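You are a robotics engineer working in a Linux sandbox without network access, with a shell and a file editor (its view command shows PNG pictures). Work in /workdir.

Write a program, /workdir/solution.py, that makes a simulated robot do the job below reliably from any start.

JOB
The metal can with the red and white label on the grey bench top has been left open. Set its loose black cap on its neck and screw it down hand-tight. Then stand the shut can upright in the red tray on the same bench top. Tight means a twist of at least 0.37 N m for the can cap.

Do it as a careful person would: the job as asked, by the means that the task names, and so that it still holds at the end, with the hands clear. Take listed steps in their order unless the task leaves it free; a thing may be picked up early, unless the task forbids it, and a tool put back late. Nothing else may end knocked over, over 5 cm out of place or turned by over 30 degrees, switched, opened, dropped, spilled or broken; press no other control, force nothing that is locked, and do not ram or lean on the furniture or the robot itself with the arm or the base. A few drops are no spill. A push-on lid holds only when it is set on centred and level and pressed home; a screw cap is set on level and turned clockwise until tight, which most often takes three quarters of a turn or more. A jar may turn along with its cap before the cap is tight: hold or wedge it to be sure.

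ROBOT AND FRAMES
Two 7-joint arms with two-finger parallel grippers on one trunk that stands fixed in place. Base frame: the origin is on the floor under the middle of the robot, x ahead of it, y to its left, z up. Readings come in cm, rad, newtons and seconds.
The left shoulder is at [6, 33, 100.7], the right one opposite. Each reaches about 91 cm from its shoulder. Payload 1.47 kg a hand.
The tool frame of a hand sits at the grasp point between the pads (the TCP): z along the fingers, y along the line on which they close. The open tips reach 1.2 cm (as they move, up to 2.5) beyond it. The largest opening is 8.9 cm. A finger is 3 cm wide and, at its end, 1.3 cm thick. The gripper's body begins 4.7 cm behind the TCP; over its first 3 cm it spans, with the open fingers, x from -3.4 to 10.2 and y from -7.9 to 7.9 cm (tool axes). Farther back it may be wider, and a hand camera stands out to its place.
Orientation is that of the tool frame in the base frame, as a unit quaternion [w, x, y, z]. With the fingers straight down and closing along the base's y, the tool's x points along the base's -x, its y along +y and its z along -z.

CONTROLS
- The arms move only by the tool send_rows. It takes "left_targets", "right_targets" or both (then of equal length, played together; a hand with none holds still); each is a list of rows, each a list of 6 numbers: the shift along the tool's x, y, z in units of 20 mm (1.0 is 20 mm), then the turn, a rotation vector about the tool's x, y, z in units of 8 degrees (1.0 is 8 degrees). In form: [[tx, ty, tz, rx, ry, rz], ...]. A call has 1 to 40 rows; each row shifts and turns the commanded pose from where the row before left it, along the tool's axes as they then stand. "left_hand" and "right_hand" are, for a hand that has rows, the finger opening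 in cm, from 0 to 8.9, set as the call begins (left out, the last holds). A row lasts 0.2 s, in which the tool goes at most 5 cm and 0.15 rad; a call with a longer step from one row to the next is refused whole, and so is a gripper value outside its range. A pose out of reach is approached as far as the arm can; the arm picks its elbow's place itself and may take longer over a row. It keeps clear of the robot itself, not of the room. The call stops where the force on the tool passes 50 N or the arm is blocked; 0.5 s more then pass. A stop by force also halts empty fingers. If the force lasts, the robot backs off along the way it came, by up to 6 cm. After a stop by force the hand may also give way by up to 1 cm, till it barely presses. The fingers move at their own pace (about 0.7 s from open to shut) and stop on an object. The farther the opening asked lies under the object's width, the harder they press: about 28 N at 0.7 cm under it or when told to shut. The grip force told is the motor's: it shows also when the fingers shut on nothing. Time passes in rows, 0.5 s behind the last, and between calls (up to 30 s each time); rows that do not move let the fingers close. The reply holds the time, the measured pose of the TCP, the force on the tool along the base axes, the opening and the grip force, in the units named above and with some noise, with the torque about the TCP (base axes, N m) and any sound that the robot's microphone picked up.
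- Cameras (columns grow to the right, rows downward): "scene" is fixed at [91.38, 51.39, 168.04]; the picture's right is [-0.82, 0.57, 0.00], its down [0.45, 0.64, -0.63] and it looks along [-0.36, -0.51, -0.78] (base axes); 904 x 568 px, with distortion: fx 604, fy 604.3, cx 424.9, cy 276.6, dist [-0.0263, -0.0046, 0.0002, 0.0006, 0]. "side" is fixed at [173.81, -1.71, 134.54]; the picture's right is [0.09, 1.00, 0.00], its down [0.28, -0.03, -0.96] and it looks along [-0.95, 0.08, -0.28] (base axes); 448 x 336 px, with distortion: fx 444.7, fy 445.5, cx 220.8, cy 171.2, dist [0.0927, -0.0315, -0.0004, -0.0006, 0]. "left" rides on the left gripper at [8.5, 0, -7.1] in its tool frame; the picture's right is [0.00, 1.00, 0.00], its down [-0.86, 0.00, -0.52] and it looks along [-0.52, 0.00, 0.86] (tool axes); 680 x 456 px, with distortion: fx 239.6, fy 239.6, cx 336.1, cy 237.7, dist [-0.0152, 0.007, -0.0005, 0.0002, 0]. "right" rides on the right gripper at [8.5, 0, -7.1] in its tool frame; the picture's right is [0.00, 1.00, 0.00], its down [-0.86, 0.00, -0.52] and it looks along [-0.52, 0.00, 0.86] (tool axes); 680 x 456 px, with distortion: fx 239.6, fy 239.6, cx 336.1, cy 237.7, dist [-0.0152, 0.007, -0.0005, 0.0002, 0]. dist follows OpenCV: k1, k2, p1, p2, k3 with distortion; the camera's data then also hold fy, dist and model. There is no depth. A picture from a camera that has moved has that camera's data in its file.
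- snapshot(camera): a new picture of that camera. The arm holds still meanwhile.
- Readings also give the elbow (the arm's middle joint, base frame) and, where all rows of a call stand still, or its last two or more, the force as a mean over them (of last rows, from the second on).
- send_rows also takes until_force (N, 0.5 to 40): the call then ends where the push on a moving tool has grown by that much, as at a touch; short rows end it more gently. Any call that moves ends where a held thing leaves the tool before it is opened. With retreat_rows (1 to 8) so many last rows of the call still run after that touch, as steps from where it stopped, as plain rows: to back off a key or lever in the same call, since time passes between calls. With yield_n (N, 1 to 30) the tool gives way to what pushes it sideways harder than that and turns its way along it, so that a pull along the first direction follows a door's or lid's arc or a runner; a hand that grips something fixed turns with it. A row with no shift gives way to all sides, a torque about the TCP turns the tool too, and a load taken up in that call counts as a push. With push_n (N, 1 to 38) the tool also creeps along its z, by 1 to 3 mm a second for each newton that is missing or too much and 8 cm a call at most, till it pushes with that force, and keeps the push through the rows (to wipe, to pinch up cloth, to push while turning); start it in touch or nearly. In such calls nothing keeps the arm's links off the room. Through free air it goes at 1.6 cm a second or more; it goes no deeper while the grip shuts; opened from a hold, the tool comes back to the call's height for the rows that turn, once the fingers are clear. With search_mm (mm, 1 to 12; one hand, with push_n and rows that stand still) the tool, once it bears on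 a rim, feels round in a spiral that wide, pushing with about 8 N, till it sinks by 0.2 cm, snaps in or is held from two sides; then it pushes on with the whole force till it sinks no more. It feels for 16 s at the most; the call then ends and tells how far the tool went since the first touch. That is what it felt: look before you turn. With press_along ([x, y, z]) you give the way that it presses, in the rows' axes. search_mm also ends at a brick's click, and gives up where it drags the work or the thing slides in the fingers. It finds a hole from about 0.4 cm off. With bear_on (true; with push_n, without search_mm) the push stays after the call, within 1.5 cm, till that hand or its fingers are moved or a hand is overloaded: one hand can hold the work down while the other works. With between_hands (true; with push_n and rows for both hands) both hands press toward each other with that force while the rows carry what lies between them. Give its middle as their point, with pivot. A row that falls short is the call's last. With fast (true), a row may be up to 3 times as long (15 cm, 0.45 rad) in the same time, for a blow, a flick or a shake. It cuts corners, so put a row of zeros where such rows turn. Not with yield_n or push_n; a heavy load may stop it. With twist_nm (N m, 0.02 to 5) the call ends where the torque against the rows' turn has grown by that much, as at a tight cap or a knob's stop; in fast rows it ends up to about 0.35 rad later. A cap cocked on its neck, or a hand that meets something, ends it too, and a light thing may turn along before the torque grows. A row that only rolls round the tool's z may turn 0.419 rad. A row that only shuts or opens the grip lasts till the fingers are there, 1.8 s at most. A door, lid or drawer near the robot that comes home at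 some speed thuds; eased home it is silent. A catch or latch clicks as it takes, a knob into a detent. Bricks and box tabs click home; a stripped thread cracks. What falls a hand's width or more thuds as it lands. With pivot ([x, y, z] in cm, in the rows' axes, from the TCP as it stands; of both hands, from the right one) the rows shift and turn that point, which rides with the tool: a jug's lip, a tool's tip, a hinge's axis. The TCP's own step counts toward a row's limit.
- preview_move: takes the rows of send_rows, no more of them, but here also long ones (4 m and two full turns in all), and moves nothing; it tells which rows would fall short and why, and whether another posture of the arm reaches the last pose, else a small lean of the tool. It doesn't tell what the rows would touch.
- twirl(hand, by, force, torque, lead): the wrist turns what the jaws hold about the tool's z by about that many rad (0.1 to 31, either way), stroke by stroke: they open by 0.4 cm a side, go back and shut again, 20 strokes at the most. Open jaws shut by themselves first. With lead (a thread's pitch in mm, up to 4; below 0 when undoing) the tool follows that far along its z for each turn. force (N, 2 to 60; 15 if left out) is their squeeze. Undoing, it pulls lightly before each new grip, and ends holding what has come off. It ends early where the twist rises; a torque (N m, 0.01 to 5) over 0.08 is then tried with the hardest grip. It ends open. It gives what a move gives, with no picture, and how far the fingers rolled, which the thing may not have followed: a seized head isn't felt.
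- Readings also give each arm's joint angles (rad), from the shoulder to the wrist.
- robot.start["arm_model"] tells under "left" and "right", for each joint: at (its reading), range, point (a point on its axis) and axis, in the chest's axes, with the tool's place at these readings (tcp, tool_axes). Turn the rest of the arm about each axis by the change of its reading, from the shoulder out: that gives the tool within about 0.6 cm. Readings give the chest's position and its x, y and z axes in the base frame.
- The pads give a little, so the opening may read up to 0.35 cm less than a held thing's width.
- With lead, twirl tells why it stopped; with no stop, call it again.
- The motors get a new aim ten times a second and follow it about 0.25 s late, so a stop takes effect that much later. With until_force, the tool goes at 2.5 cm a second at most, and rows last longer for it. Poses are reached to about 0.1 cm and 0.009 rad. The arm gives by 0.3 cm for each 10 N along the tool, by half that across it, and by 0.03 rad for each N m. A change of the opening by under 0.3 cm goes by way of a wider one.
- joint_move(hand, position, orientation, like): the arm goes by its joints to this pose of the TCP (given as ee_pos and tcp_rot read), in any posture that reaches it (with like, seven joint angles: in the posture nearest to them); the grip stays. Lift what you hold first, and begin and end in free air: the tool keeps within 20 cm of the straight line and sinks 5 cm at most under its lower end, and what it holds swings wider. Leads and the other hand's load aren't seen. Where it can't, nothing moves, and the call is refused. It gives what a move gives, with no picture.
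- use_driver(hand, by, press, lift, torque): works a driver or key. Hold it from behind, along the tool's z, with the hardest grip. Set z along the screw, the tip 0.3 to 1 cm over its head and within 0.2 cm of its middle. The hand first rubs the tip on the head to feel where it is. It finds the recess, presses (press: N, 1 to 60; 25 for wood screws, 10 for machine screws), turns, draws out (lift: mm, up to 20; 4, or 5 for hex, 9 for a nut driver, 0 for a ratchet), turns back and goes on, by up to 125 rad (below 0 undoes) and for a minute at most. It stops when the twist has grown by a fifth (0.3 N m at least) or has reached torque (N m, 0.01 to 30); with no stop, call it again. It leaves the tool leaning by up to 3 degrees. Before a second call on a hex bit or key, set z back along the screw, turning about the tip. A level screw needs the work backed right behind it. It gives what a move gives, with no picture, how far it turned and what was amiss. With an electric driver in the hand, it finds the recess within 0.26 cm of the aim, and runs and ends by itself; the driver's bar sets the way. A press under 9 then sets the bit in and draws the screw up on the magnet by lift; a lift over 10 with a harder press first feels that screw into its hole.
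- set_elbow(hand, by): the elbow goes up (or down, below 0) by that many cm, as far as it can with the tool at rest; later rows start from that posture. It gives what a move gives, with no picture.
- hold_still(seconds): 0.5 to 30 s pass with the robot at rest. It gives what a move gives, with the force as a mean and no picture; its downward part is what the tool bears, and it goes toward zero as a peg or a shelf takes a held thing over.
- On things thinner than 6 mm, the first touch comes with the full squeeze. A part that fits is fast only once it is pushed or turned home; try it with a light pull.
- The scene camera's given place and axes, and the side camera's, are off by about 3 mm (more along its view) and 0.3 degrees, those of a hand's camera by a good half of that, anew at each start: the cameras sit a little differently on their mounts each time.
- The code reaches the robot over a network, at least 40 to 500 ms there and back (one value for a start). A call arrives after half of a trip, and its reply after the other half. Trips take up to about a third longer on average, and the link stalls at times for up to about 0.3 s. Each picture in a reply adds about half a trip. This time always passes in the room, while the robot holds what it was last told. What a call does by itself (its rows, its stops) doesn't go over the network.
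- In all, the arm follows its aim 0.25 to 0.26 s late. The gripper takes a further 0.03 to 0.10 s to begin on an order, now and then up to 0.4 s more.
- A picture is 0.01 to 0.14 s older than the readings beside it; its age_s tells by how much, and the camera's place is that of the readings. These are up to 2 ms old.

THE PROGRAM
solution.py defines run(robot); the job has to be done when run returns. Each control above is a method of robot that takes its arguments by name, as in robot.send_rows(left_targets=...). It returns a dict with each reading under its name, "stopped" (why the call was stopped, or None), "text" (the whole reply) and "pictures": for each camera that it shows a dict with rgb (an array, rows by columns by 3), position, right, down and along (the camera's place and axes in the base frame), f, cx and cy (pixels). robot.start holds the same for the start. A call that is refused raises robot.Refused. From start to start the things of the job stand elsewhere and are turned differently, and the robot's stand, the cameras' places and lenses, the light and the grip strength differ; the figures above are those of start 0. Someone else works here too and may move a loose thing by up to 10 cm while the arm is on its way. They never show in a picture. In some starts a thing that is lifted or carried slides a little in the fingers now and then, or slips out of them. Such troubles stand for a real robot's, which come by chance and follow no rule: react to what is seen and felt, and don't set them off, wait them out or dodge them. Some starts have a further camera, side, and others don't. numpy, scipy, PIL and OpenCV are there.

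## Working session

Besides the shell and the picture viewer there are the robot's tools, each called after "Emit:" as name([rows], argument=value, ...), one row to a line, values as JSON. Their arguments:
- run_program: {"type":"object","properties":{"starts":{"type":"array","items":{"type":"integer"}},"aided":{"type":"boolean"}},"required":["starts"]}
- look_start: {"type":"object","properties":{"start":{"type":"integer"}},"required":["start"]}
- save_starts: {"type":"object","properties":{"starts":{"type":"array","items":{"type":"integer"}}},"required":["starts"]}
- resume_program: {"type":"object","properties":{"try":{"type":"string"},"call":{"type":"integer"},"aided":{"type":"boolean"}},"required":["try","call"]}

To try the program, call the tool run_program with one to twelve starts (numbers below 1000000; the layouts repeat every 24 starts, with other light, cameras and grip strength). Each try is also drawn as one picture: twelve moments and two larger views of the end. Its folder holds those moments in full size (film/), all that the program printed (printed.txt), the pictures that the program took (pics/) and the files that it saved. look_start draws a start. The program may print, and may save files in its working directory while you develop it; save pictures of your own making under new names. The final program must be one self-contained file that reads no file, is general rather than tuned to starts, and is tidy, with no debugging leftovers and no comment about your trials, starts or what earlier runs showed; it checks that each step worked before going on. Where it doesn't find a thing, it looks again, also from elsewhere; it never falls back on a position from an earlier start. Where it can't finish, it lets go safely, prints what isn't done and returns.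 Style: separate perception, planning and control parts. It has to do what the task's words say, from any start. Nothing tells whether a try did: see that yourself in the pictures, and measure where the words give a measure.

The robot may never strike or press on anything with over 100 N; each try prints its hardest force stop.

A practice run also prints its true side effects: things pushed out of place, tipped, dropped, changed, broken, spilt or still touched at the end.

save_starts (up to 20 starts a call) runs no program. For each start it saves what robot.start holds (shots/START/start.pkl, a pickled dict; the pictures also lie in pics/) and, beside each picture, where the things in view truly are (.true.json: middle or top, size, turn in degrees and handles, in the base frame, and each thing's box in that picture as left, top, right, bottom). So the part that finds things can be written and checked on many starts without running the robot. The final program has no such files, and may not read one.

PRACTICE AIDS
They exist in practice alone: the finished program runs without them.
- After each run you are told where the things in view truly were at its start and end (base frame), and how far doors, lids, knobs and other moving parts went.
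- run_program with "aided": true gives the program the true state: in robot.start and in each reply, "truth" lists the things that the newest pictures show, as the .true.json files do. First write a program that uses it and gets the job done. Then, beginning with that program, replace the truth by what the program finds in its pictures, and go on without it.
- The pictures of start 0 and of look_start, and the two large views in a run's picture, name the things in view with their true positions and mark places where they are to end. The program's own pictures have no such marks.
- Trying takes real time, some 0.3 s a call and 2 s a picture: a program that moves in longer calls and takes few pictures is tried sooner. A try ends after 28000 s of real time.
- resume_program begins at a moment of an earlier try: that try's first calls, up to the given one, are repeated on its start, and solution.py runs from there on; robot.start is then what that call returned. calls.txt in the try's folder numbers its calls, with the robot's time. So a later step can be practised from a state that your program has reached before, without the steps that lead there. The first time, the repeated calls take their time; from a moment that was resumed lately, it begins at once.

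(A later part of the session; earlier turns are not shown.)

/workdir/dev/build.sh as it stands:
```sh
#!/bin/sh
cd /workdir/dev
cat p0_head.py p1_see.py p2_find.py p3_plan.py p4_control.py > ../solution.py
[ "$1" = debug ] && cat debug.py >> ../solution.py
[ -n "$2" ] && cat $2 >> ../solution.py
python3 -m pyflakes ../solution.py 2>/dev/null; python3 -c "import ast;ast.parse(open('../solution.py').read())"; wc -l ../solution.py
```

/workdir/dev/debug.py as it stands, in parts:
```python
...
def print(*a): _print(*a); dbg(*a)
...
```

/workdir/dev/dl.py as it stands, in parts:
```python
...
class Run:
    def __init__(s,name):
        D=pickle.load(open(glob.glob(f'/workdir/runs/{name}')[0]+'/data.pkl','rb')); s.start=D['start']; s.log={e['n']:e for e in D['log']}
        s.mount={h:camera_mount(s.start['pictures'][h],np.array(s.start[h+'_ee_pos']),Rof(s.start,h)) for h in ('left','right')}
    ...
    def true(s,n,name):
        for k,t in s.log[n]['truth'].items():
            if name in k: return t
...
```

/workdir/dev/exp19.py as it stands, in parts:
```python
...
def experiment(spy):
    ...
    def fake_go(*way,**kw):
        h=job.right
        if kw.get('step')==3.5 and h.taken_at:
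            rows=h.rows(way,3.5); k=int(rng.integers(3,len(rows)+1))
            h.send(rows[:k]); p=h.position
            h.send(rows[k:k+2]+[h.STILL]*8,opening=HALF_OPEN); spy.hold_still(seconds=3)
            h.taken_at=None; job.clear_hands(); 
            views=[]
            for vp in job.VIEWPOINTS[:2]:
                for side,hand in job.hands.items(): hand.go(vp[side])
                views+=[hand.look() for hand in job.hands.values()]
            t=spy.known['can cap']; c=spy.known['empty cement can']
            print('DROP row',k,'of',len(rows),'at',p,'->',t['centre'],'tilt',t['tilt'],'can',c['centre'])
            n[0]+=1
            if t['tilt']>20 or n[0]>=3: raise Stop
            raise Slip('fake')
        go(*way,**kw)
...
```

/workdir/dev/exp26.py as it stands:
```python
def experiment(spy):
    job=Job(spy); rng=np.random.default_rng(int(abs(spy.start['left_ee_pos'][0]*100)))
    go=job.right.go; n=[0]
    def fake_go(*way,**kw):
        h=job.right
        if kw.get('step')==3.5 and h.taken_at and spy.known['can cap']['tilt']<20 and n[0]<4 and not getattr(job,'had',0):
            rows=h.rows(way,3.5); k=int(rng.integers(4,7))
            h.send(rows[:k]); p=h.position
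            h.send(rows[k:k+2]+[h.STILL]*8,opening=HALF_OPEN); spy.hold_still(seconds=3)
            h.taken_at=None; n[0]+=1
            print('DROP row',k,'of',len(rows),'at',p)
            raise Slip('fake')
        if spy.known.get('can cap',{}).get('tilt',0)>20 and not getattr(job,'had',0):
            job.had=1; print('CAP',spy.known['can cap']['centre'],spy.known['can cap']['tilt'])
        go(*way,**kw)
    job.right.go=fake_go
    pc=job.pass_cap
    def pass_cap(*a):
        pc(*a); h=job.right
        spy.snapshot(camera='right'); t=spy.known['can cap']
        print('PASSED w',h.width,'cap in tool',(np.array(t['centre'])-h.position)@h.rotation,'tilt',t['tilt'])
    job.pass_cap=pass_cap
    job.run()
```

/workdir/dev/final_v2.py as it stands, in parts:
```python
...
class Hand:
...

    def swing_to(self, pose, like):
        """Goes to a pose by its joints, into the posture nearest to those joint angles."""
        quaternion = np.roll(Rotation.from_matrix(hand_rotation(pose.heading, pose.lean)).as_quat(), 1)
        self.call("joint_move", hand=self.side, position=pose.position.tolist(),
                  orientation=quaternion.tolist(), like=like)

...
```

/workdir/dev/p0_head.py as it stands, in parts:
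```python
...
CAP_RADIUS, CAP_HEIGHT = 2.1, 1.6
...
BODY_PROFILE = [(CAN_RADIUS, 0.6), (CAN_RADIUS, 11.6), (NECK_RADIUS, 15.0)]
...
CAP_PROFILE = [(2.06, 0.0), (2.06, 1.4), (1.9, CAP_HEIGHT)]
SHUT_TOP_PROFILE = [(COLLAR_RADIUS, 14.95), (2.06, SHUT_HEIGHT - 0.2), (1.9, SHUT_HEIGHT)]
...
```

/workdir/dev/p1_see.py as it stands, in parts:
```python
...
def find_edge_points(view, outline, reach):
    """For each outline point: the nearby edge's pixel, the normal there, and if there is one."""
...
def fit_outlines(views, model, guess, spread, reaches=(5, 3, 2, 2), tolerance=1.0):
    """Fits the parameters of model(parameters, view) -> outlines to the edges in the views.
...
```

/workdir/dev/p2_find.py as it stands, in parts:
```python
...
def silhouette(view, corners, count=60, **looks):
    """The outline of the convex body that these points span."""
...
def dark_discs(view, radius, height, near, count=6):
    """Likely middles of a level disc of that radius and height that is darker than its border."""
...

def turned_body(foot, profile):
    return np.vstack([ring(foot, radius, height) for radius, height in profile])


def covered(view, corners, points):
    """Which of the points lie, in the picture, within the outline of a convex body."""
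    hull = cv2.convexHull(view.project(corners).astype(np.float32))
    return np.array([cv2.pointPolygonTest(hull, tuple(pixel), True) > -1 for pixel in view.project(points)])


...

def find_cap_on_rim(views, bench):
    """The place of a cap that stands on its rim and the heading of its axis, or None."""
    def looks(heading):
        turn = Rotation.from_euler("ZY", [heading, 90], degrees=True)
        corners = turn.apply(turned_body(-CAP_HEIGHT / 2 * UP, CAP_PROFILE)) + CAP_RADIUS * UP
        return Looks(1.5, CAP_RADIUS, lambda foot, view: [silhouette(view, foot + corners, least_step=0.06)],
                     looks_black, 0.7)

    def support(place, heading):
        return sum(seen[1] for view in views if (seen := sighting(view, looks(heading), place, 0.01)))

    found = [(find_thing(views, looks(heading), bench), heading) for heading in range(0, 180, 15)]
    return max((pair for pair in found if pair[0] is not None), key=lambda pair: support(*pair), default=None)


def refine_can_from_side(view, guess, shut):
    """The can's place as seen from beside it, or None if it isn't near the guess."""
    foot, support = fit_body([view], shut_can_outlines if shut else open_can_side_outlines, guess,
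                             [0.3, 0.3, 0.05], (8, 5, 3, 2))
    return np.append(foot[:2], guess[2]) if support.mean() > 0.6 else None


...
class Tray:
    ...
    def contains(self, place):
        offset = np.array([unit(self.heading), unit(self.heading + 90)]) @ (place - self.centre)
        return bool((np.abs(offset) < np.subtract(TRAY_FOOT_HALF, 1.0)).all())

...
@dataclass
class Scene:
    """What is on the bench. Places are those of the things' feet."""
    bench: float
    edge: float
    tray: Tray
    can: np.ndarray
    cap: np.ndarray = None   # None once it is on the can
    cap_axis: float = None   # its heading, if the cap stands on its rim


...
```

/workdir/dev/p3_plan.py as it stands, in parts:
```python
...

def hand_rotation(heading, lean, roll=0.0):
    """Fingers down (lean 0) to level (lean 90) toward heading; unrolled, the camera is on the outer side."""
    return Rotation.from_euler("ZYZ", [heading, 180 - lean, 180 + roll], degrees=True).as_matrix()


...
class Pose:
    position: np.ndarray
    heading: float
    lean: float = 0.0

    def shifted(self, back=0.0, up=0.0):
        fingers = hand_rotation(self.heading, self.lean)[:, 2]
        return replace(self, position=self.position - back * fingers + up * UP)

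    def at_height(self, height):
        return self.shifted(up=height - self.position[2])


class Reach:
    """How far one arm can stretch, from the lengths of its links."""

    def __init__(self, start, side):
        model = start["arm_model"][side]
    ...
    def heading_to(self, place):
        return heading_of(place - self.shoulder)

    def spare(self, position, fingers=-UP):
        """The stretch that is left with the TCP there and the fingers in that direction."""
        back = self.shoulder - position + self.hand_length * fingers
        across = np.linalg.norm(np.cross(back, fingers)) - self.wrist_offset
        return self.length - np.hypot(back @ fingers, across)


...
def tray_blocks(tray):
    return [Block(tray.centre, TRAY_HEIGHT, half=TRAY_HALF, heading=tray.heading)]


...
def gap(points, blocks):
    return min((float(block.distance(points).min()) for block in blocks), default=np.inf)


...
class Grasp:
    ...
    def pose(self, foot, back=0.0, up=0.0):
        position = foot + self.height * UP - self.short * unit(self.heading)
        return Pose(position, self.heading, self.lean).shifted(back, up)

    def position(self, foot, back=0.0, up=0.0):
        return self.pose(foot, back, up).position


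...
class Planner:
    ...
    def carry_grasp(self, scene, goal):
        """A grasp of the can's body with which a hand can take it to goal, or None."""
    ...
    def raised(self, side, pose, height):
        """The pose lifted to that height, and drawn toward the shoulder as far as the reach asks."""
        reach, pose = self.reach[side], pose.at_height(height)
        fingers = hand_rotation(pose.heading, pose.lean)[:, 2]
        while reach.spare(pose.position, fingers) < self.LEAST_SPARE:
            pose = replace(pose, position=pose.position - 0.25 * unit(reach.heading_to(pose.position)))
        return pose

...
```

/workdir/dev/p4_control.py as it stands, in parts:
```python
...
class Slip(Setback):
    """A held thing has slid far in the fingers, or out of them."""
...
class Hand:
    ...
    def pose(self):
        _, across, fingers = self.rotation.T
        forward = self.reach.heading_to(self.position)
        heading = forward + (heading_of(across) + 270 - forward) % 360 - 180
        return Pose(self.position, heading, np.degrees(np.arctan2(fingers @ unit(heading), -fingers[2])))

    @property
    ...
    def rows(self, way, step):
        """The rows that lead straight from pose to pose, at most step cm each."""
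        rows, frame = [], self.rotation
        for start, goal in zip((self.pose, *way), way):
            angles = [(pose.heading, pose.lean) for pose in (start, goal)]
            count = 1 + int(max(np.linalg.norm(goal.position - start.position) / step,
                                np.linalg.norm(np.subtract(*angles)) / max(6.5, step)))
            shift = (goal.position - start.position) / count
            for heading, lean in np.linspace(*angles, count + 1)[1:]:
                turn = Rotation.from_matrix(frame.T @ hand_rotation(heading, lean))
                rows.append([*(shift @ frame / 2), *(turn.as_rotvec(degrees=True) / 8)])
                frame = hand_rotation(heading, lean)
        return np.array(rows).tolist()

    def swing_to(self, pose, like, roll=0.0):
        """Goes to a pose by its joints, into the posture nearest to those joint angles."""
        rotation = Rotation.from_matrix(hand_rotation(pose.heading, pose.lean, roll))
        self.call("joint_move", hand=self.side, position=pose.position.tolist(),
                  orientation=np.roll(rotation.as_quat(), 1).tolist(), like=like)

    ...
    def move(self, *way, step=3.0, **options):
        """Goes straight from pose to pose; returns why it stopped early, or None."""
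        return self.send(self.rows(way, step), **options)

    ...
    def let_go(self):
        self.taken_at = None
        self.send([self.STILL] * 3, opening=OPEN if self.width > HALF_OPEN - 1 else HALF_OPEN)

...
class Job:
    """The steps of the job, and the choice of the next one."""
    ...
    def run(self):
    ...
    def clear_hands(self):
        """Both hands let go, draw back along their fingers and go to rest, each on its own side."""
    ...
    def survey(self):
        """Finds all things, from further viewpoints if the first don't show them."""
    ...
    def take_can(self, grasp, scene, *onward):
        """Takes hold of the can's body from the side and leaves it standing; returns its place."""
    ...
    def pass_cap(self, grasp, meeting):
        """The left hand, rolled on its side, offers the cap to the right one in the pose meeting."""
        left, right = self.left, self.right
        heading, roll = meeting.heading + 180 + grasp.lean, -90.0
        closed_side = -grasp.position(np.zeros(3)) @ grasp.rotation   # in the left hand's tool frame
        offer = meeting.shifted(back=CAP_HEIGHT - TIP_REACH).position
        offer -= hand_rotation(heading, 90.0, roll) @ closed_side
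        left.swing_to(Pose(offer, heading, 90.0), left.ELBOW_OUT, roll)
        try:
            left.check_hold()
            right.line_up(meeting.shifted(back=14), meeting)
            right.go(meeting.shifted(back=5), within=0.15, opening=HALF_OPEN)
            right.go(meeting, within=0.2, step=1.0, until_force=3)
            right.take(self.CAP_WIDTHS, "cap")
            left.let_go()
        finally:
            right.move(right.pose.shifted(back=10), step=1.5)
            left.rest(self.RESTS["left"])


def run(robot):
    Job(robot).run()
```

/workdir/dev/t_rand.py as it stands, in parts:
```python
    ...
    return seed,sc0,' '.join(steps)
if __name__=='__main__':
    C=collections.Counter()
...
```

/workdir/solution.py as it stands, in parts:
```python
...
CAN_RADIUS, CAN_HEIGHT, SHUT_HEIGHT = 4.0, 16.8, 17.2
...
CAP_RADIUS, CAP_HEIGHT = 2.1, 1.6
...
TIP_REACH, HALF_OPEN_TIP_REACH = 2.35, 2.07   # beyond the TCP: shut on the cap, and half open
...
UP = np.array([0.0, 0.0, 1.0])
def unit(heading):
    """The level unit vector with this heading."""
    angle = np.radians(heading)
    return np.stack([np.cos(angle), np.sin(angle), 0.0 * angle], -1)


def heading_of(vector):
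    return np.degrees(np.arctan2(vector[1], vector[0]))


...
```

```bash
cd /workdir/dev; cp p2_find.py p2_find.v9; cp p3_plan.py p3_plan.v9; cp p4_control.py p4_control.v9; cp p1_see.py p1_see.v9
python3 - <<'EOF'
def sub(p,a,b,n=1):
    assert p.count(a)==n,(a,p.count(a)); return p.replace(a,b)
p=open('p3_plan.py').read()
p=sub(p,'''def hand_rotation(heading, lean, roll=0.0):
    """Fingers down (lean 0) to level (lean 90) toward heading; unrolled, the camera is on the outer side."""
    return Rotation.from_euler("ZYZ", [heading, 180 - lean, 180 + roll], degrees=True).as_matrix()
''','''def hand_rotation(heading, lean, tilt=0.0):
    """Fingers down (lean 0) to level (lean 90) toward heading, with the camera on the outer side.

    tilt turns the hand sideways, about the level line with that heading.
    """
    return Rotation.from_euler("ZXY", [heading, tilt, -lean], degrees=True).as_matrix() * [1, -1, -1]
''')
p=sub(p,'''    lean: float = 0.0

    def shifted(self, back=0.0, up=0.0):
        fingers = hand_rotation(self.heading, self.lean)[:, 2]
        return replace(self, position=self.position - back * fingers + up * UP)
''','''    lean: float = 0.0
    tilt: float = 0.0

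    @property
    def angles(self):
        return np.array([self.heading, self.lean, self.tilt])

    @property
    def rotation(self):
        return hand_rotation(*self.angles)

    def shifted(self, back=0.0, up=0.0):
        return replace(self, position=self.position - back * self.rotation[:, 2] + up * UP)
''')
p=sub(p,'''        fingers = hand_rotation(pose.heading, pose.lean)[:, 2]
        while reach.spare(pose.position, fingers) < self.LEAST_SPARE:''','''        while reach.spare(pose.position, pose.rotation[:, 2]) < self.LEAST_SPARE:''')
open('p3_plan.py','w').write(p)
p=open('p4_control.py').read()
p=sub(p,'''        _, across, fingers = self.rotation.T
        forward = self.reach.heading_to(self.position)
        heading = forward + (heading_of(across) + 270 - forward) % 360 - 180
        return Pose(self.position, heading, np.degrees(np.arctan2(fingers @ unit(heading), -fingers[2])))
''','''        heading, tilt, rise = Rotation.from_matrix(self.rotation * [1, -1, -1]).as_euler("ZXY", degrees=True)
        return Pose(self.position, self.reach.unwound(heading, self.position), -rise, tilt)
''')
p=sub(p,'''            angles = [(pose.heading, pose.lean) for pose in (start, goal)]
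            count = 1 + int(max(np.linalg.norm(goal.position - start.position) / step,
                                np.linalg.norm(np.subtract(*angles)) / max(6.5, step)))
            shift = (goal.position - start.position) / count
            for heading, lean in np.linspace(*angles, count + 1)[1:]:
                turn = Rotation.from_matrix(frame.T @ hand_rotation(heading, lean))
                rows.append([*(shift @ frame / 2), *(turn.as_rotvec(degrees=True) / 8)])
                frame = hand_rotation(heading, lean)
''','''            count = 1 + int(max(np.linalg.norm(goal.position - start.position) / step,
                                np.linalg.norm(goal.angles - start.angles) / max(6.5, step)))
            shift = (goal.position - start.position) / count
            for angles in np.linspace(start.angles, goal.angles, count + 1)[1:]:
                turn = Rotation.from_matrix(frame.T @ hand_rotation(*angles))
                rows.append([*(shift @ frame / 2), *(turn.as_rotvec(degrees=True) / 8)])
                frame = hand_rotation(*angles)
''')
p=sub(p,'''    def swing_to(self, pose, like, roll=0.0):''','''    def swing_to(self, pose, like):''')
p=sub(p,'''        rotation = Rotation.from_matrix(hand_rotation(pose.heading, pose.lean, roll))
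''','''        rotation = Rotation.from_matrix(pose.rotation)
''')
p=sub(p,'''        heading, roll = meeting.heading + 180 + grasp.lean, -90.0
        closed_side = -grasp.position(np.zeros(3)) @ grasp.rotation   # in the left hand's tool frame
        offer = meeting.shifted(back=CAP_HEIGHT - TIP_REACH).position
        offer -= hand_rotation(heading, 90.0, roll) @ closed_side
        left.swing_to(Pose(offer, heading, 90.0), left.ELBOW_OUT, roll)
''','''        closed_side = -grasp.position(np.zeros(3)) @ grasp.rotation   # in the left hand's tool frame
        offer = Pose(meeting.shifted(back=CAP_HEIGHT - TIP_REACH).position,
                     meeting.heading + 180 + grasp.lean, lean=90.0, tilt=-90.0)
        offer.position -= offer.rotation @ closed_side
        left.swing_to(offer, left.ELBOW_OUT)
''')
p=sub(p,'"""The left hand, rolled on its side, offers','"""The left hand, turned on its side, offers')
open('p4_control.py','w').write(p)
p=open('p3_plan.py').read()
p=sub(p,'''        return heading_of(place - self.shoulder)
''','''        return heading_of(place - self.shoulder)

    def unwound(self, heading, place):
        """The same heading, told within half a turn of the arm's own toward that place."""
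        forward = self.heading_to(place)
        return forward + (heading - forward + 180) % 360 - 180
''')
open('p3_plan.py','w').write(p)
EOF
./build.sh; python3 - <<'EOF'
import sys,numpy as np
sys.path[:0]=['/workdir','/workdir/dev']
import solution as S, final_v4 as O
for h,l in np.random.uniform(-100,100,(50,2)): assert np.allclose(S.hand_rotation(h,l),O.hand_rotation(h,l))
assert np.allclose(S.hand_rotation(295,90,-90),O.hand_rotation(295,90,-90)); print('ok')
EOF
cat > exp28.py <<'EOF'
class Stop(BaseException): pass
def stage(spy, job, stop):
    rng=np.random.default_rng(int(abs(spy.start['left_ee_pos'][0]*100)))
    mv=job.move_can; done=[0]
    def move_can(scene,goal):
        if done[0] or not scene.tray.contains(goal):
            return mv(scene,goal)
        done[0]=1
        grasp=job.planner.carry_grasp(scene,goal); h=job.hands[grasp.side]
        can=job.take_can(grasp,scene)
        away=heading_of(can-scene.tray.centre)
        for _ in range(99):
            d=rng.uniform(-130,130)
            tip=can+18*unit(d)
            if min(gap(p,tray_blocks(scene.tray)) for p in np.linspace(can,tip,6))>4.5 and tip[0]>scene.edge+3: break
        p=h.pose; turn=Rotation.from_rotvec(np.radians(36)*unit(d+90)); pivot=can+CAN_RADIUS*unit(d)
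        R=turn.as_matrix()@p.rotation; pos=pivot+turn.apply(p.position-pivot)
        hd,t,r=Rotation.from_matrix(R*[1,-1,-1]).as_euler('ZXY',degrees=True)
        print('TIP toward',round(d),'from',can)
        h.move(p.shifted(up=1.5),Pose(pos+1.0*UP,hd,-r,t),step=1.0); h.let_go()
        h.move(h.pose.shifted(back=9),step=1.5); spy.hold_still(seconds=4); spy.snapshot(camera='scene')
        c,k=spy.known['empty cement can'],spy.known['can cap']
        print('LIES',c['centre'],c['tilt'],round(heading_of(np.subtract(k['centre'],c['centre']))))
        if stop:
            job.clear_hands()
            try: job.survey()
            except Setback: pass
            raise Stop
        raise Slip('fake')
    job.move_can=move_can
def experiment(spy):
    job=Job(spy); stage(spy,job,STOP)
    try: job.run()
    except Stop: pass
STOP=True
EOF
./build.sh debug exp28.py
```

```text
1485 ../solution.py
ok
1582 ../solution.py
```

Emit:
run_program(starts=[440,441,442,443,444,445,446,448,449,450,455,456], aided=true)

```text
start 440: the program ran to its end; ended at 344 s after 157 calls; force stops 0; side effects: stock tipped; stock was dropped, not set down; picture: runs/059_start440/film.png
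truly, at the start (base frame, cm): empty cement can middle [79.3, -1.1, 88.4], turned 147.0 degrees; red parts tray middle [73.3, 27.8, 84.2], turned 116.0 degrees
truly, at the end (base frame, cm): empty cement can middle [90.1, 9.6, 84.0], turned 114.0 degrees; red parts tray middle [73.3, 27.8, 84.2], turned 116.0 degrees; can cap middle [97.3, 12.8, 84.0], turned 112.0 degrees
truly, parts that move: left out button slides from 0 (shut) to 4 (open) mm: -0 at the start, -0 to -0 on the way, -0 at the end
The cap is tightened to 0.64 N m.
TIP toward 13 from [76.87  8.16 79.99]
LIES [90.1, 9.6, 84.0] 90 24

start 441: the program ran to its end; ended at 332 s after 163 calls; force stops 0; side effects: stock tipped; stock was dropped, not set down; picture: runs/059_start441/film.png
truly, at the start (base frame, cm): empty cement can middle [82.6, -13.9, 88.4], turned 92.0 degrees; red parts tray middle [73.5, 30.3, 84.2], turned -21.0 degrees
truly, at the end (base frame, cm): empty cement can middle [85.7, 8.2, 84.0], turned 37.0 degrees; red parts tray middle [73.5, 30.3, 84.2], turned -21.0 degrees; can cap middle [90.5, 1.8, 84.0], turned -143.0 degrees
truly, parts that move: left out button slides from 0 (shut) to 4 (open) mm: -0 at the start, -0 to -0 on the way, -0 at the end
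The cap is tightened to 0.62 N m.
TIP toward -66 from [73.9  13.59 80.  ]
LIES [85.7, 8.2, 84.0] 90 -53

start 442: the program ran to its end; ended at 343 s after 167 calls; force stops 0; side effects: none; picture: runs/059_start442/film.png
truly, at the start (base frame, cm): empty cement can middle [73.4, -10.2, 88.4], turned -84.0 degrees; red parts tray middle [70.0, 6.5, 84.2], turned 8.0 degrees
truly, at the end (base frame, cm): empty cement can middle [71.0, -10.5, 88.4], turned -76.0 degrees; red parts tray middle [70.0, 6.5, 84.2], turned 8.0 degrees; can cap middle [71.0, -10.5, 96.4], turned 11.0 degrees
truly, parts that move: left out button slides from 0 (shut) to 4 (open) mm: -0 at the start, -0 to -0 on the way, -0 at the end; left in button slides from 0 (shut) to 4 (open) mm: -0 at the start, -0 to -0 on the way, -0 at the end; right out button slides from 0 (shut) to 4 (open) mm: -0 at the start, -0 to -0 on the way, -0 at the end; right in button slides from 0 (shut) to 4 (open) mm: -0 at the start, -0 to -0 on the way, -0 at the end
The cap is tightened to 0.63 N m.
TIP toward -41 from [70.04 -9.53 80.  ]
LIES [71.0, -10.5, 88.4] 0 0

start 443: the program ran to its end; ended at 374 s after 162 calls; force stops 0; side effects: stock tipped; stock was dropped, not set down; picture: runs/059_start443/film.png
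truly, at the start (base frame, cm): empty cement can middle [70.3, -10.2, 88.4], turned 180.0 degrees; red parts tray middle [70.4, 23.0, 84.2], turned 70.0 degrees
truly, at the end (base frame, cm): empty cement can middle [76.3, -3.2, 84.0], turned -113.0 degrees; red parts tray middle [70.4, 23.0, 84.2], turned 70.0 degrees; can cap middle [83.6, -6.4, 84.0], turned 67.0 degrees
truly, parts that move: left out button slides from 0 (shut) to 4 (open) mm: -0 at the start, -0 to -0 on the way, -0 at the end; enabling button slides from 0 (shut) to 4 (open) mm: -0 at the start, -0 to -0 on the way, -0 at the end
The cap is tightened to 0.67 N m.
TIP toward -9 from [67.14  3.37 80.01]
LIES [76.3, -3.2, 84.0] 90 -24

start 444: the program ran to its end; ended at 333 s after 154 calls; force stops 0; side effects: stock tipped; stock was dropped, not set down; picture: runs/059_start444/film.png
truly, at the start (base frame, cm): empty cement can middle [83.6, -0.6, 88.4], turned 136.0 degrees; red parts tray middle [71.0, 47.4, 84.2], turned -54.0 degrees
truly, at the end (base frame, cm): empty cement can middle [-1.8, -48.2, 4.0], turned -97.0 degrees; red parts tray middle [71.0, 47.4, 84.2], turned -54.0 degrees
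truly, parts that move: left out button slides from 0 (shut) to 4 (open) mm: -0 at the start, -0 to -0 on the way, -0 at the end; enabling button slides from 0 (shut) to 4 (open) mm: -0 at the start, -0 to -0 on the way, -0 at the end; mode switch turns from 0 (shut) to 60 (open) degrees: 0 at the start, 0 to 0 on the way, 0 at the end
The cap is tightened to 0.63 N m.
TIP toward -6 from [77.81 28.8  80.02]
LIES [-1.8, -48.2, 4.0] 90 0

start 445: the program ran to its end; ended at 343 s after 159 calls; force stops 0; side effects: stock tipped; stock was dropped, not set down; picture: runs/059_start445/film.png
truly, at the start (base frame, cm): empty cement can middle [66.8, 3.0, 88.4], turned 38.0 degrees; red parts tray middle [72.8, 29.7, 84.2], turned 80.0 degrees
truly, at the end (base frame, cm): empty cement can middle [78.3, 2.4, 84.0], turned 24.0 degrees; red parts tray middle [72.8, 29.7, 84.2], turned 80.0 degrees; can cap middle [81.5, -4.8, 84.0], turned 24.0 degrees
truly, parts that move: left out button slides from 0 (shut) to 4 (open) mm: -0 at the start, -0 to -0 on the way, -0 at the end
The cap is tightened to 0.67 N m.
TIP toward -73 from [73.16  9.96 80.03]
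LIES [78.3, 2.4, 84.0] 90 -66

start 446: the program ran to its end; ended at 310 s after 153 calls; force stops 0; side effects: stock tipped; picture: runs/059_start446/film.png
truly, at the start (base frame, cm): empty cement can middle [79.8, 9.1, 88.4], turned 151.0 degrees; red parts tray middle [67.0, 30.9, 84.2], turned -78.0 degrees
truly, at the end (base frame, cm): empty cement can middle [58.5, 7.6, 84.0], turned -35.0 degrees; red parts tray middle [67.0, 30.9, 84.2], turned -78.0 degrees; can cap middle [54.0, 1.0, 84.0], turned 145.0 degrees
truly, parts that move: left out button slides from 0 (shut) to 4 (open) mm: -0 at the start, -0 to -0 on the way, -0 at the end
The cap is tightened to 0.63 N m.
TIP toward -90 from [70.56 10.98 80.01]
LIES [58.5, 7.6, 84.0] 90 -124

start 448: the program ran to its end; ended at 352 s after 151 calls; force stops 0; side effects: stock tipped; stock was dropped, not set down; picture: runs/059_start448/film.png
truly, at the start (base frame, cm): empty cement can middle [76.7, -3.3, 88.4], turned 129.0 degrees; red parts tray middle [74.3, 34.0, 84.2], turned 67.0 degrees
truly, at the end (base frame, cm): empty cement can middle [82.3, 16.0, 83.9], turned 86.0 degrees; red parts tray middle [74.3, 34.0, 84.2], turned 67.0 degrees; can cap middle [90.3, 15.5, 84.0], turned -94.0 degrees
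truly, parts that move: left out button slides from 0 (shut) to 4 (open) mm: -0 at the start, -0 to -0 on the way, -0 at the end
The cap is tightened to 0.70 N m.
TIP toward -14 from [70.95 14.54 80.04]
LIES [82.3, 16.0, 83.9] 90 -4

start 449: the program ran to its end; ended at 352 s after 155 calls; force stops 0; side effects: stock tipped; picture: runs/059_start449/film.png
truly, at the start (base frame, cm): empty cement can middle [78.4, -8.7, 88.4], turned -73.0 degrees; red parts tray middle [72.4, 19.6, 84.2], turned -90.0 degrees
truly, at the end (base frame, cm): empty cement can middle [71.8, -11.7, 84.0], turned 1.0 degrees; red parts tray middle [72.4, 19.6, 84.2], turned -90.0 degrees; can cap middle [72.0, -19.6, 84.0], turned 2.0 degrees
truly, parts that move: left out button slides from 0 (shut) to 4 (open) mm: -0 at the start, -0 to -0 on the way, -0 at the end; enabling button slides from 0 (shut) to 4 (open) mm: -0 at the start, -0 to -0 on the way, -0 at the end
The cap is tightened to 0.70 N m.
TIP toward -79 from [72.5  -0.34 79.99]
LIES [71.8, -11.7, 84.0] 90 -89

start 450: the program ran to its end; ended at 306 s after 150 calls; force stops 0; side effects: stock tipped; stock was dropped, not set down; picture: runs/059_start450/film.png
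truly, at the start (base frame, cm): empty cement can middle [77.5, -6.4, 88.4], turned -7.0 degrees; red parts tray middle [70.8, 30.5, 84.2], turned 23.0 degrees
truly, at the end (base frame, cm): empty cement can middle [88.0, 13.4, 84.0], turned 101.0 degrees; red parts tray middle [70.8, 30.5, 84.2], turned 23.0 degrees; can cap middle [95.8, 14.9, 84.0], turned 101.0 degrees
truly, parts that move: left out button slides from 0 (shut) to 4 (open) mm: -0 at the start, -0 to -0 on the way, -0 at the end; enabling button slides from 0 (shut) to 4 (open) mm: -0 at the start, -0 to -0 on the way, -0 at the end
The cap is tightened to 0.61 N m.
TIP toward 20 from [76.26 15.29 80.  ]
LIES [88.0, 13.4, 84.0] 90 11

start 455: the program ran to its end; ended at 292 s after 132 calls; force stops 0; side effects: stock tipped; stock was dropped, not set down; picture: runs/059_start455/film.png
truly, at the start (base frame, cm): empty cement can middle [79.0, -12.1, 88.4], turned -49.0 degrees; red parts tray middle [70.9, 8.2, 84.2], turned -2.0 degrees
truly, at the end (base frame, cm): empty cement can middle [78.5, -7.5, 84.0], turned -73.0 degrees; red parts tray middle [70.9, 8.2, 84.2], turned -2.0 degrees; can cap middle [86.1, -5.1, 84.0], turned -69.0 degrees
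truly, parts that move: left out button slides from 0 (shut) to 4 (open) mm: -0 at the start, -0 to -0 on the way, -0 at the end; enabling button slides from 0 (shut) to 4 (open) mm: -0 at the start, -0 to -0 on the way, -0 at the end
The cap is tightened to 0.70 N m.
TIP toward 12 from [ 67.76 -10.91  80.  ]
LIES [78.5, -7.5, 84.0] 90 18

start 456: the program ran to its end; ended at 337 s after 161 calls; force stops 0; side effects: stock tipped; picture: runs/059_start456/film.png
truly, at the start (base frame, cm): empty cement can middle [78.3, -5.5, 88.4], turned -178.0 degrees; red parts tray middle [73.1, 27.4, 84.2], turned 119.0 degrees
truly, at the end (base frame, cm): empty cement can middle [80.2, -1.6, 84.0], turned 172.0 degrees; red parts tray middle [73.1, 27.4, 84.2], turned 119.0 degrees; can cap middle [79.1, -9.5, 84.0], turned -8.0 degrees
truly, parts that move: left out button slides from 0 (shut) to 4 (open) mm: -0 at the start, -0 to -0 on the way, -0 at the end
The cap is tightened to 0.66 N m.
TIP toward -83 from [79.76  8.58 80.02]
LIES [80.2, -1.6, 84.0] 90 -98
```

```bash
cd /workdir; cp dev/final_v4.py solution.py
```

```text
(no output)
```

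```bash
cd /workdir/dev; python3 - <<'EOF'
def sub(p,a,b,n=1):
    assert p.count(a)==n,(a,p.count(a)); return p.replace(a,b)
p=open('p2_find.py').read()+'' ; q=open('p1_see.py').read()
print('def turned_body' in p, 'def find_cap_on_rim' in p, 'class Scene' in p)
p=sub(p,'''def covered(view, corners, points):''','''def laid_body(place, heading, radius, profile):
    """A round thing of that radius that lies on its side, its foot over place and its top toward heading."""
    turn = Rotation.from_euler("ZY", [heading, 90], degrees=True)
    return place + radius * UP + turn.apply(turned_body(np.zeros(3), profile))


def covered(view, corners, points):''')
p=sub(p,'''        turn = Rotation.from_euler("ZY", [heading, 90], degrees=True)
        corners = turn.apply(turned_body(-CAP_HEIGHT / 2 * UP, CAP_PROFILE)) + CAP_RADIUS * UP
''','''        corners = laid_body(-CAP_HEIGHT / 2 * unit(heading), heading, CAP_RADIUS, CAP_PROFILE)
''')
p=sub(p,'''def refine_can_from_side(''','''def lying_can_outlines(values, view):
    """The outlines of a shut can on its side; values are the place under its foot and its heading."""
    top, body = (laid_body(values[:3], values[3], CAN_RADIUS, profile)
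                 for profile in (SHUT_TOP_PROFILE, BODY_PROFILE))
    return [silhouette(view, top, 30, least_step=0.05), silhouette(view, body, contrast=0, least_step=0.03)]


def fit_lying_can(views, foot, heading, reach):
    """The place and the heading of a lying can near the given ones, and each view's support for them."""
    values, support = fit_outlines(views, lying_can_outlines, [*foot, heading], [1, 1, 0.01, 8],
                                   (reach, reach / 2, 3, 2))
    return values[:3], values[3], support.mean(1)


def find_lying_can(views, bench):
    """The place and the heading of a shut can that lies on its side, or None; its dark cap is the clue."""
    def on_edges(view, foot, heading):
        return find_edge_points(view, lying_can_outlines(np.append(foot, heading), view)[1], 3)[2].mean()

    fits = []
    for view in views:
        for cap in dark_discs(view, 1.5, bench + CAN_RADIUS, None, count=10):
            guesses = [(cap - CAN_RADIUS * UP - 16.2 * unit(heading), heading) for heading in range(0, 360, 10)]
            foot, heading, support = fit_lying_can([view], *max(guesses, key=lambda g: on_edges(view, *g)), 8)
            if support[0] > 0.45:
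                fits.append(fit_lying_can(views, foot, heading, 5))
    foot, heading, support = max(fits, key=lambda fit: fit[2].sum(), default=(None, None, np.zeros(3)))
    return (foot, heading) if np.sort(support)[-3] > 0.5 else None


def refine_can_from_side(''')
open('p2_find.py','w').write(p)
EOF
cat > t_lie.py <<'EOF'
from dl import *
import os,time
from multiprocessing import Pool
def one(name):
    r=Run(name); ns=sorted(r.log)[-8:]; views=[r.view(n) for n in ns]
    c,k=r.true(ns[-1],'cement can'),r.true(ns[-1],'can cap')
    if not c: return name+' no truth'
    hd=heading_of(np.subtract(k['centre'],c['centre'])); foot=np.array(c['centre'])-8.4*unit(hd); foot[2]=80
    s=f"{name} tilt {c['tilt']} true {foot[:2]} {hd:.0f}"
    if c['tilt']>80 and c['centre'][2]>80:
        f,h,sup=fit_lying_can(views,foot,hd,3); s+=f" at truth: {(f-foot)[:2]} {h-hd:.1f} {sup}"
    t=time.process_time(); out=find_lying_can(views,80.)
    s+=f"\n      found {None if out is None else ((out[0]-foot)[:2],round((out[1]-hd+180)%360-180,1))} {time.process_time()-t:.1f}s"
    return s
if __name__=='__main__':
    names=[os.path.basename(d) for a in sys.argv[1:] for d in sorted(glob.glob('/workdir/runs/'+a))]
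    with Pool(6) as P:
        for s in P.imap(one,names): print(s)
EOF
nproc; OMP_NUM_THREADS=1 python3 t_lie.py '059*' 046_start60 032_start322
```

```text
True True True
2
059_start440 tilt 90 true [82.42  6.19] 24 at truth: [0.14 0.11] -0.2 [0.49 0.33 0.53 0.32 0.64 0.31 0.53 0.58]
      found (array([0.14, 0.12]), np.float64(-0.2)) 18.4s
059_start441 tilt 90 true [80.66 14.92] -53 at truth: [0.14 0.09] 0.4 [0.68 0.52 0.73 0.46 0.44 0.61 0.72 0.68]
      found (array([0.14, 0.09]), np.float64(0.3)) 19.3s
059_start442 tilt 0 true [ 62.6 -10.5] 0
      found None 17.3s
059_start443 tilt 90 true [68.61  0.17] -24 at truth: [0.03 0.01] 0.3 [0.62 0.6  0.71 0.31 0.68 0.59 0.65 0.65]
      found (array([0.02, 0.01]), np.float64(0.4)) 21.2s
059_start444 tilt 90 true [-10.2  -48.17] -0
      found None 17.1s
059_start445 tilt 90 true [74.89 10.08] -66 at truth: [-0.05  0.17] 0.2 [0.88 0.59 0.82 0.57 0.77 0.57 0.71 0.6 ]
      found (array([-0.05,  0.17]), np.float64(0.2)) 21.4s
059_start446 tilt 90 true [63.23 14.54] -124 at truth: [0.06 0.03] -0.4 [0.75 0.59 0.57 0.38 0.73 0.32 0.78 0.46]
      found (array([0.06, 0.03]), np.float64(-0.4)) 21.2s
059_start448 tilt 90 true [73.92 16.52] -4 at truth: [0.13 0.24] -0.0 [0.62 0.56 0.61 0.16 0.71 0.69 0.52 0.48]
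      found (array([0.13, 0.24]), np.float64(-0.0)) 22.4s
059_start449 tilt 90 true [71.59 -3.3 ] -89 at truth: [-0.04  0.04] 0.2 [0.92 0.55 0.87 0.48 0.77 0.45 0.93 0.73]
      found (array([-0.04,  0.03]), np.float64(0.2)) 22.5s
059_start450 tilt 90 true [79.75 11.81] 11 at truth: [ 0.02 -0.07] -0.1 [0.53 0.62 0.56 0.47 0.62 0.43 0.51 0.68]
      found (array([ 0.02, -0.07]), np.float64(-0.1)) 20.4s
059_start455 tilt 90 true [ 70.49 -10.03] 18 at truth: [-0.06  0.04] -0.3 [0.53 0.57 0.54 0.38 0.66 0.55 0.56 0.62]
      found (array([-0.06,  0.04]), np.float64(-0.3)) 22.3s
059_start456 tilt 90 true [81.36  6.72] -98 at truth: [-0.08  0.22] 0.4 [0.73 0.54 0.61 0.31 0.71 0.49 0.68 0.66]
      found (array([-0.09,  0.22]), np.float64(0.4)) 21.4s
046_start60 tilt 90 true [77.25 23.63] -97 at truth: [0.06 0.03] 0.0 [0.86 0.72 0.63 0.55 0.85 0.64 0.68 0.66]
      found (array([0.06, 0.03]), np.float64(0.0)) 24.2s
032_start322 tilt 90 true [ 67.62 -12.92] 18 at truth: [-0.08  0.08] -0.2 [0.57 0.66 0.62 0.29 0.53 0.63 0.57 0.73]
      found (array([-0.08,  0.08]), np.float64(-0.2)) 20.1s
```

```bash
cd /workdir; ls; ls dev | head -100; cmp solution.py dev/final_v4.py && echo same; wc -l dev/p*.py; cat dev/build.sh
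```

```text
__pycache__
dev
pics
runs
shots
solution.py
start0
summ.py
base.py
brief.sh
build.sh
debug.py
dl.py
ds.py
exp1.py
exp10.py
exp11.py
exp12.py
exp13.py
exp14.py
exp15.py
exp16.py
exp17.py
exp18.py
exp19.py
exp2.py
exp20.py
exp21.py
exp22.py
exp23.py
exp24.py
exp25.py
exp26.py
exp27.py
exp28.py
exp3.py
exp4.py
exp5.py
exp6.py
exp7.py
exp8.py
exp9.py
falls.py
final_v1.py
final_v2.py
final_v3.py
final_v4.py
fing.py
jumps.py
kin.py
layouts.pkl
load.py
mkways.py
p0_head.py
p1_see.py
p1_see.v9
p2_find.py
p2_find.v1
p2_find.v2
p2_find.v3
p2_find.v6
p2_find.v9
p3_plan.py
p3_plan.v1
p3_plan.v2
p3_plan.v3
p3_plan.v6
p3_plan.v7
p3_plan.v8
p3_plan.v9
p4_control.py
p4_control.v2
p4_control.v3
p4_control.v4
p4_control.v5
p4_control.v6
p4_control.v8
p4_control.v9
prof.py
reach.py
sheet.py
slides.py
slips.py
stuck.py
t1.py
t_cal.py
t_close.py
t_close2.py
t_find.py
t_find2.py
t_h.py
t_held.py
t_held2.py
t_held3.py
t_ho.py
t_in.py
t_k.py
t_kin.py
t_kin2.py
t_kin3.py
t_lie.py
t_plan.py
t_rand.py
t_rand2.py
t_rim.py
t_rim2.py
t_side.py
t_side2.py
same
   56 dev/p0_head.py
  127 dev/p1_see.py
  442 dev/p2_find.py
  366 dev/p3_plan.py
  529 dev/p4_control.py
   33 dev/prof.py
 1553 total
#!/bin/sh
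cd /workdir/dev
cat p0_head.py p1_see.py p2_find.py p3_plan.py p4_control.py > ../solution.py
[ "$1" = debug ] && cat debug.py >> ../solution.py
[ -n "$2" ] && cat $2 >> ../solution.py
python3 -m pyflakes ../solution.py 2>/dev/null; python3 -c "import ast;ast.parse(open('../solution.py').read())"; wc -l ../solution.py
```

```bash
cd /workdir/dev; cat p0_head.py p1_see.py
```

```text
"""Screw the loose cap onto the can, then stand the can in the red tray.

The left hand holds the can on the bench, where the right hand can reach its neck from straight
above; the right hand sets the cap on and screws it tight; the left hand then carries the can to
the tray. The scene is surveyed anew between the steps, and the next step follows from what is seen.

Lengths are in cm, in the base frame; angles are in degrees.
"""
from contextlib import suppress
from dataclasses import dataclass, replace
from itertools import product

import cv2
import numpy as np
from scipy import ndimage
from scipy.spatial.transform import Rotation

# ----------------------------------------------------------------------------- things and robot

CAN_RADIUS, CAN_HEIGHT, SHUT_HEIGHT = 4.0, 16.8, 17.2
COLLAR_RADIUS, NECK_RADIUS, MOUTH_RADIUS = 2.15, 1.83, 1.6
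CAP_RADIUS, CAP_HEIGHT = 2.1, 1.6
# Profiles of the round things: the radius and the height of each edge.
BODY_PROFILE = [(CAN_RADIUS, 0.6), (CAN_RADIUS, 11.6), (NECK_RADIUS, 15.0)]
NECK_PROFILE = [(NECK_RADIUS, 15.2), (NECK_RADIUS, CAN_HEIGHT)]
CAP_PROFILE = [(2.06, 0.0), (2.06, 1.4), (1.9, CAP_HEIGHT)]
SHUT_TOP_PROFILE = [(COLLAR_RADIUS, 14.95), (2.06, SHUT_HEIGHT - 0.2), (1.9, SHUT_HEIGHT)]
TRAY_HALF, TRAY_FOOT_HALF, TRAY_HEIGHT, TRAY_FLOOR = (12.0, 8.0), (11.3, 7.3), 8.5, 0.4

USUAL_BENCH_HEIGHT = 80.0                     # first guess; the height is then measured
BENCH_AREA = ((42.0, 104.0), (-62.0, 72.0))   # x and y ranges searched for things

OPEN, HALF_OPEN = 8.9, 6.2          # finger openings
TIP_REACH, HALF_OPEN_TIP_REACH = 2.35, 2.07   # beyond the TCP: shut on the cap, and half open
PAD_HALF_WIDTH = 1.5
CLEARANCE = 1.3                     # kept under a thing that is carried
TIGHT_TORQUE, AIMED_TORQUE = 0.37, 0.6  # N m

UP = np.array([0.0, 0.0, 1.0])


def unit(heading):
    """The level unit vector with this heading."""
    angle = np.radians(heading)
    return np.stack([np.cos(angle), np.sin(angle), 0.0 * angle], -1)


def heading_of(vector):
    return np.degrees(np.arctan2(vector[1], vector[0]))


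def apart(a, b):
    """Distance between two places, seen from above."""
    return float(np.hypot(a[0] - b[0], a[1] - b[1]))


# ----------------------------------------------------------------------------------- perception

class View:
    """A picture with the place and the lens of its camera."""

    def __init__(self, picture, position=None, axes=None):
        self.rgb = np.ascontiguousarray(picture["rgb"])
        self.position = np.asarray(picture["position"] if position is None else position, float)
        self.axes = np.array([picture[k] for k in ("right", "down", "along")] if axes is None else axes)
        self.focal = np.array([picture["f"], picture.get("fy", picture["f"])], float)
        self.centre = np.array([picture["cx"], picture["cy"]], float)
        self.distortion = np.asarray(picture.get("dist", np.zeros(5)), float)
        colour = self.rgb.astype(np.float32)
        self.grey = cv2.GaussianBlur(colour, (0, 0), 0.6).max(2)   # red counts as bright
        self.shade = np.log(self.grey + 25.0)
        red = colour[..., 0]
        self.redness = cv2.GaussianBlur((red - colour[..., 1:].max(2)) / (red + 10.0), (0, 0), 0.8)

    def project(self, points):
        local = (np.asarray(points, float) - self.position) @ self.axes.T
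        depth = np.maximum(local[..., 2], 1e-3)
        x, y = np.clip(local[..., 0] / depth, -2, 2), np.clip(local[..., 1] / depth, -2, 2)
        k1, k2, p1, p2, k3 = self.distortion
        r2 = x * x + y * y
        near = np.minimum(r2, 3.2)
        gain = 1 + near * (k1 + near * (k2 + near * k3))
        u = x * gain + 2 * p1 * x * y + p2 * (r2 + 2 * x * x)
        v = y * gain + 2 * p2 * x * y + p1 * (r2 + 2 * y * y)
        return np.stack([u, v], -1) * self.focal + self.centre

    def shows(self, pixels, margin=2):
        height, width = self.grey.shape
        return ((pixels >= margin) & (pixels <= [width - 1 - margin, height - 1 - margin])).all(-1)

    @staticmethod
    def sample(image, pixels):
        pixels = pixels.astype(np.float32)
        return cv2.remap(image, pixels[..., 0], pixels[..., 1], cv2.INTER_LINEAR,
                         borderMode=cv2.BORDER_REPLICATE)


@dataclass
class Outline:
    """Points on an edge of a model, with directions along it and out of the thing."""
    points: np.ndarray
    along: np.ndarray
    outward: np.ndarray
    contrast: int = 1        # 1: brighter outside, -1: darker outside, 0: either
    image: str = "shade"
    least_step: float = 0.02  # change per pixel that counts as an edge


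def find_edge_points(view, outline, reach):
    """For each outline point: the nearby edge's pixel, the normal there, and if there is one."""
    pixels = view.project(outline.points)
    tangent = view.project(outline.points + 0.02 * outline.along) - pixels
    normal = np.stack([tangent[:, 1], -tangent[:, 0]], -1)
    normal /= np.linalg.norm(normal, axis=1, keepdims=True) + 1e-9
    outward = view.project(outline.points + 0.02 * outline.outward) - pixels
    normal *= np.where((outward * normal).sum(1) < 0, -1, 1)[:, None]
    offsets = np.arange(-reach - 1, reach + 1.01, 0.5)
    lines = pixels[:, None] + offsets[:, None] * normal[:, None]
    profile = view.sample(getattr(view, outline.image), lines)
    slope = (profile[:, 2:] - profile[:, :-2])
    slope = slope * outline.contrast if outline.contrast else np.abs(slope)
    offsets = offsets[2:-2]
    before, here, after = slope[:, :-2], slope[:, 1:-1], slope[:, 2:]
    peaks = np.where((here >= before) & (here > after), here, 0.0)
    best = (peaks * (1 - 0.5 * (offsets / reach) ** 2)).argmax(1)
    row = np.arange(len(pixels))
    a, b, c = before[row, best], here[row, best], after[row, best]
    shift = offsets[best] + 0.25 * np.clip((c - a) / np.maximum(2 * b - a - c, 1e-6), -1, 1)
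    found = (peaks[row, best] > outline.least_step) & view.shows(pixels)
    return pixels + shift[:, None] * normal, normal, found


def fit_outlines(views, model, guess, spread, reaches=(5, 3, 2, 2), tolerance=1.0):
    """Fits the parameters of model(parameters, view) -> outlines to the edges in the views.

    spread tells how far each parameter may be from its guess. Returns the parameters and, for
    each view and outline, the share of the outline that lies on an edge.
    """
    guess = np.asarray(guess, float)
    parameters = guess.copy()

    def misses(values, edges):
        return [[((view.project(outline.points) - pixels) * normal).sum(1)
                 for outline, (pixels, normal, _) in zip(model(values, view), found)]
                for view, found in zip(views, edges)]

    for reach in reaches:
        edges = [[find_edge_points(view, outline, reach) for outline in model(parameters, view)]
                 for view in views]
        valid = np.concatenate([found for row in edges for _, _, found in row])

        def flat(values):
            return np.concatenate([miss for row in misses(values, edges) for miss in row])[valid]

        miss = flat(parameters)
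        jacobian = np.stack([(flat(parameters + step) - miss) / 0.01
                             for step in 0.01 * np.eye(len(guess))], -1)
        prior = np.diag(1.0 / np.asarray(spread, float) ** 2)
        change = np.zeros(len(guess))
        for scale in np.geomspace(reach, 0.25 * reach, 6):
            weighted = jacobian.T / (1 + ((miss + jacobian @ change) / scale) ** 2) ** 2
            change = -np.linalg.solve(weighted @ jacobian + prior,
                                      weighted @ miss + prior @ (parameters - guess))
        parameters = parameters + change
    support = []
    for view, view_misses, view_edges in zip(views, misses(parameters, edges), edges):
        distance = np.linalg.norm(model(parameters, view)[0].points.mean(0) - view.position)
        slack = max(tolerance, 0.12 * view.focal[0] / distance)
        support.append([np.mean(found & (np.abs(miss) < slack))
                        for miss, (_, _, found) in zip(view_misses, view_edges)])
    return parameters, np.array(support)


def segment(a, b, outward, count=12, **looks):
    a, b = np.asarray(a, float), np.asarray(b, float)
    along = np.tile((b - a) / np.linalg.norm(b - a), (count, 1))
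    return Outline(np.linspace(a, b, count), along, np.tile(outward, (count, 1)), **looks)


def arc(centre, radius, headings, **looks):
    return Outline(centre + radius * unit(headings), unit(headings + 90), unit(headings), **looks)
```

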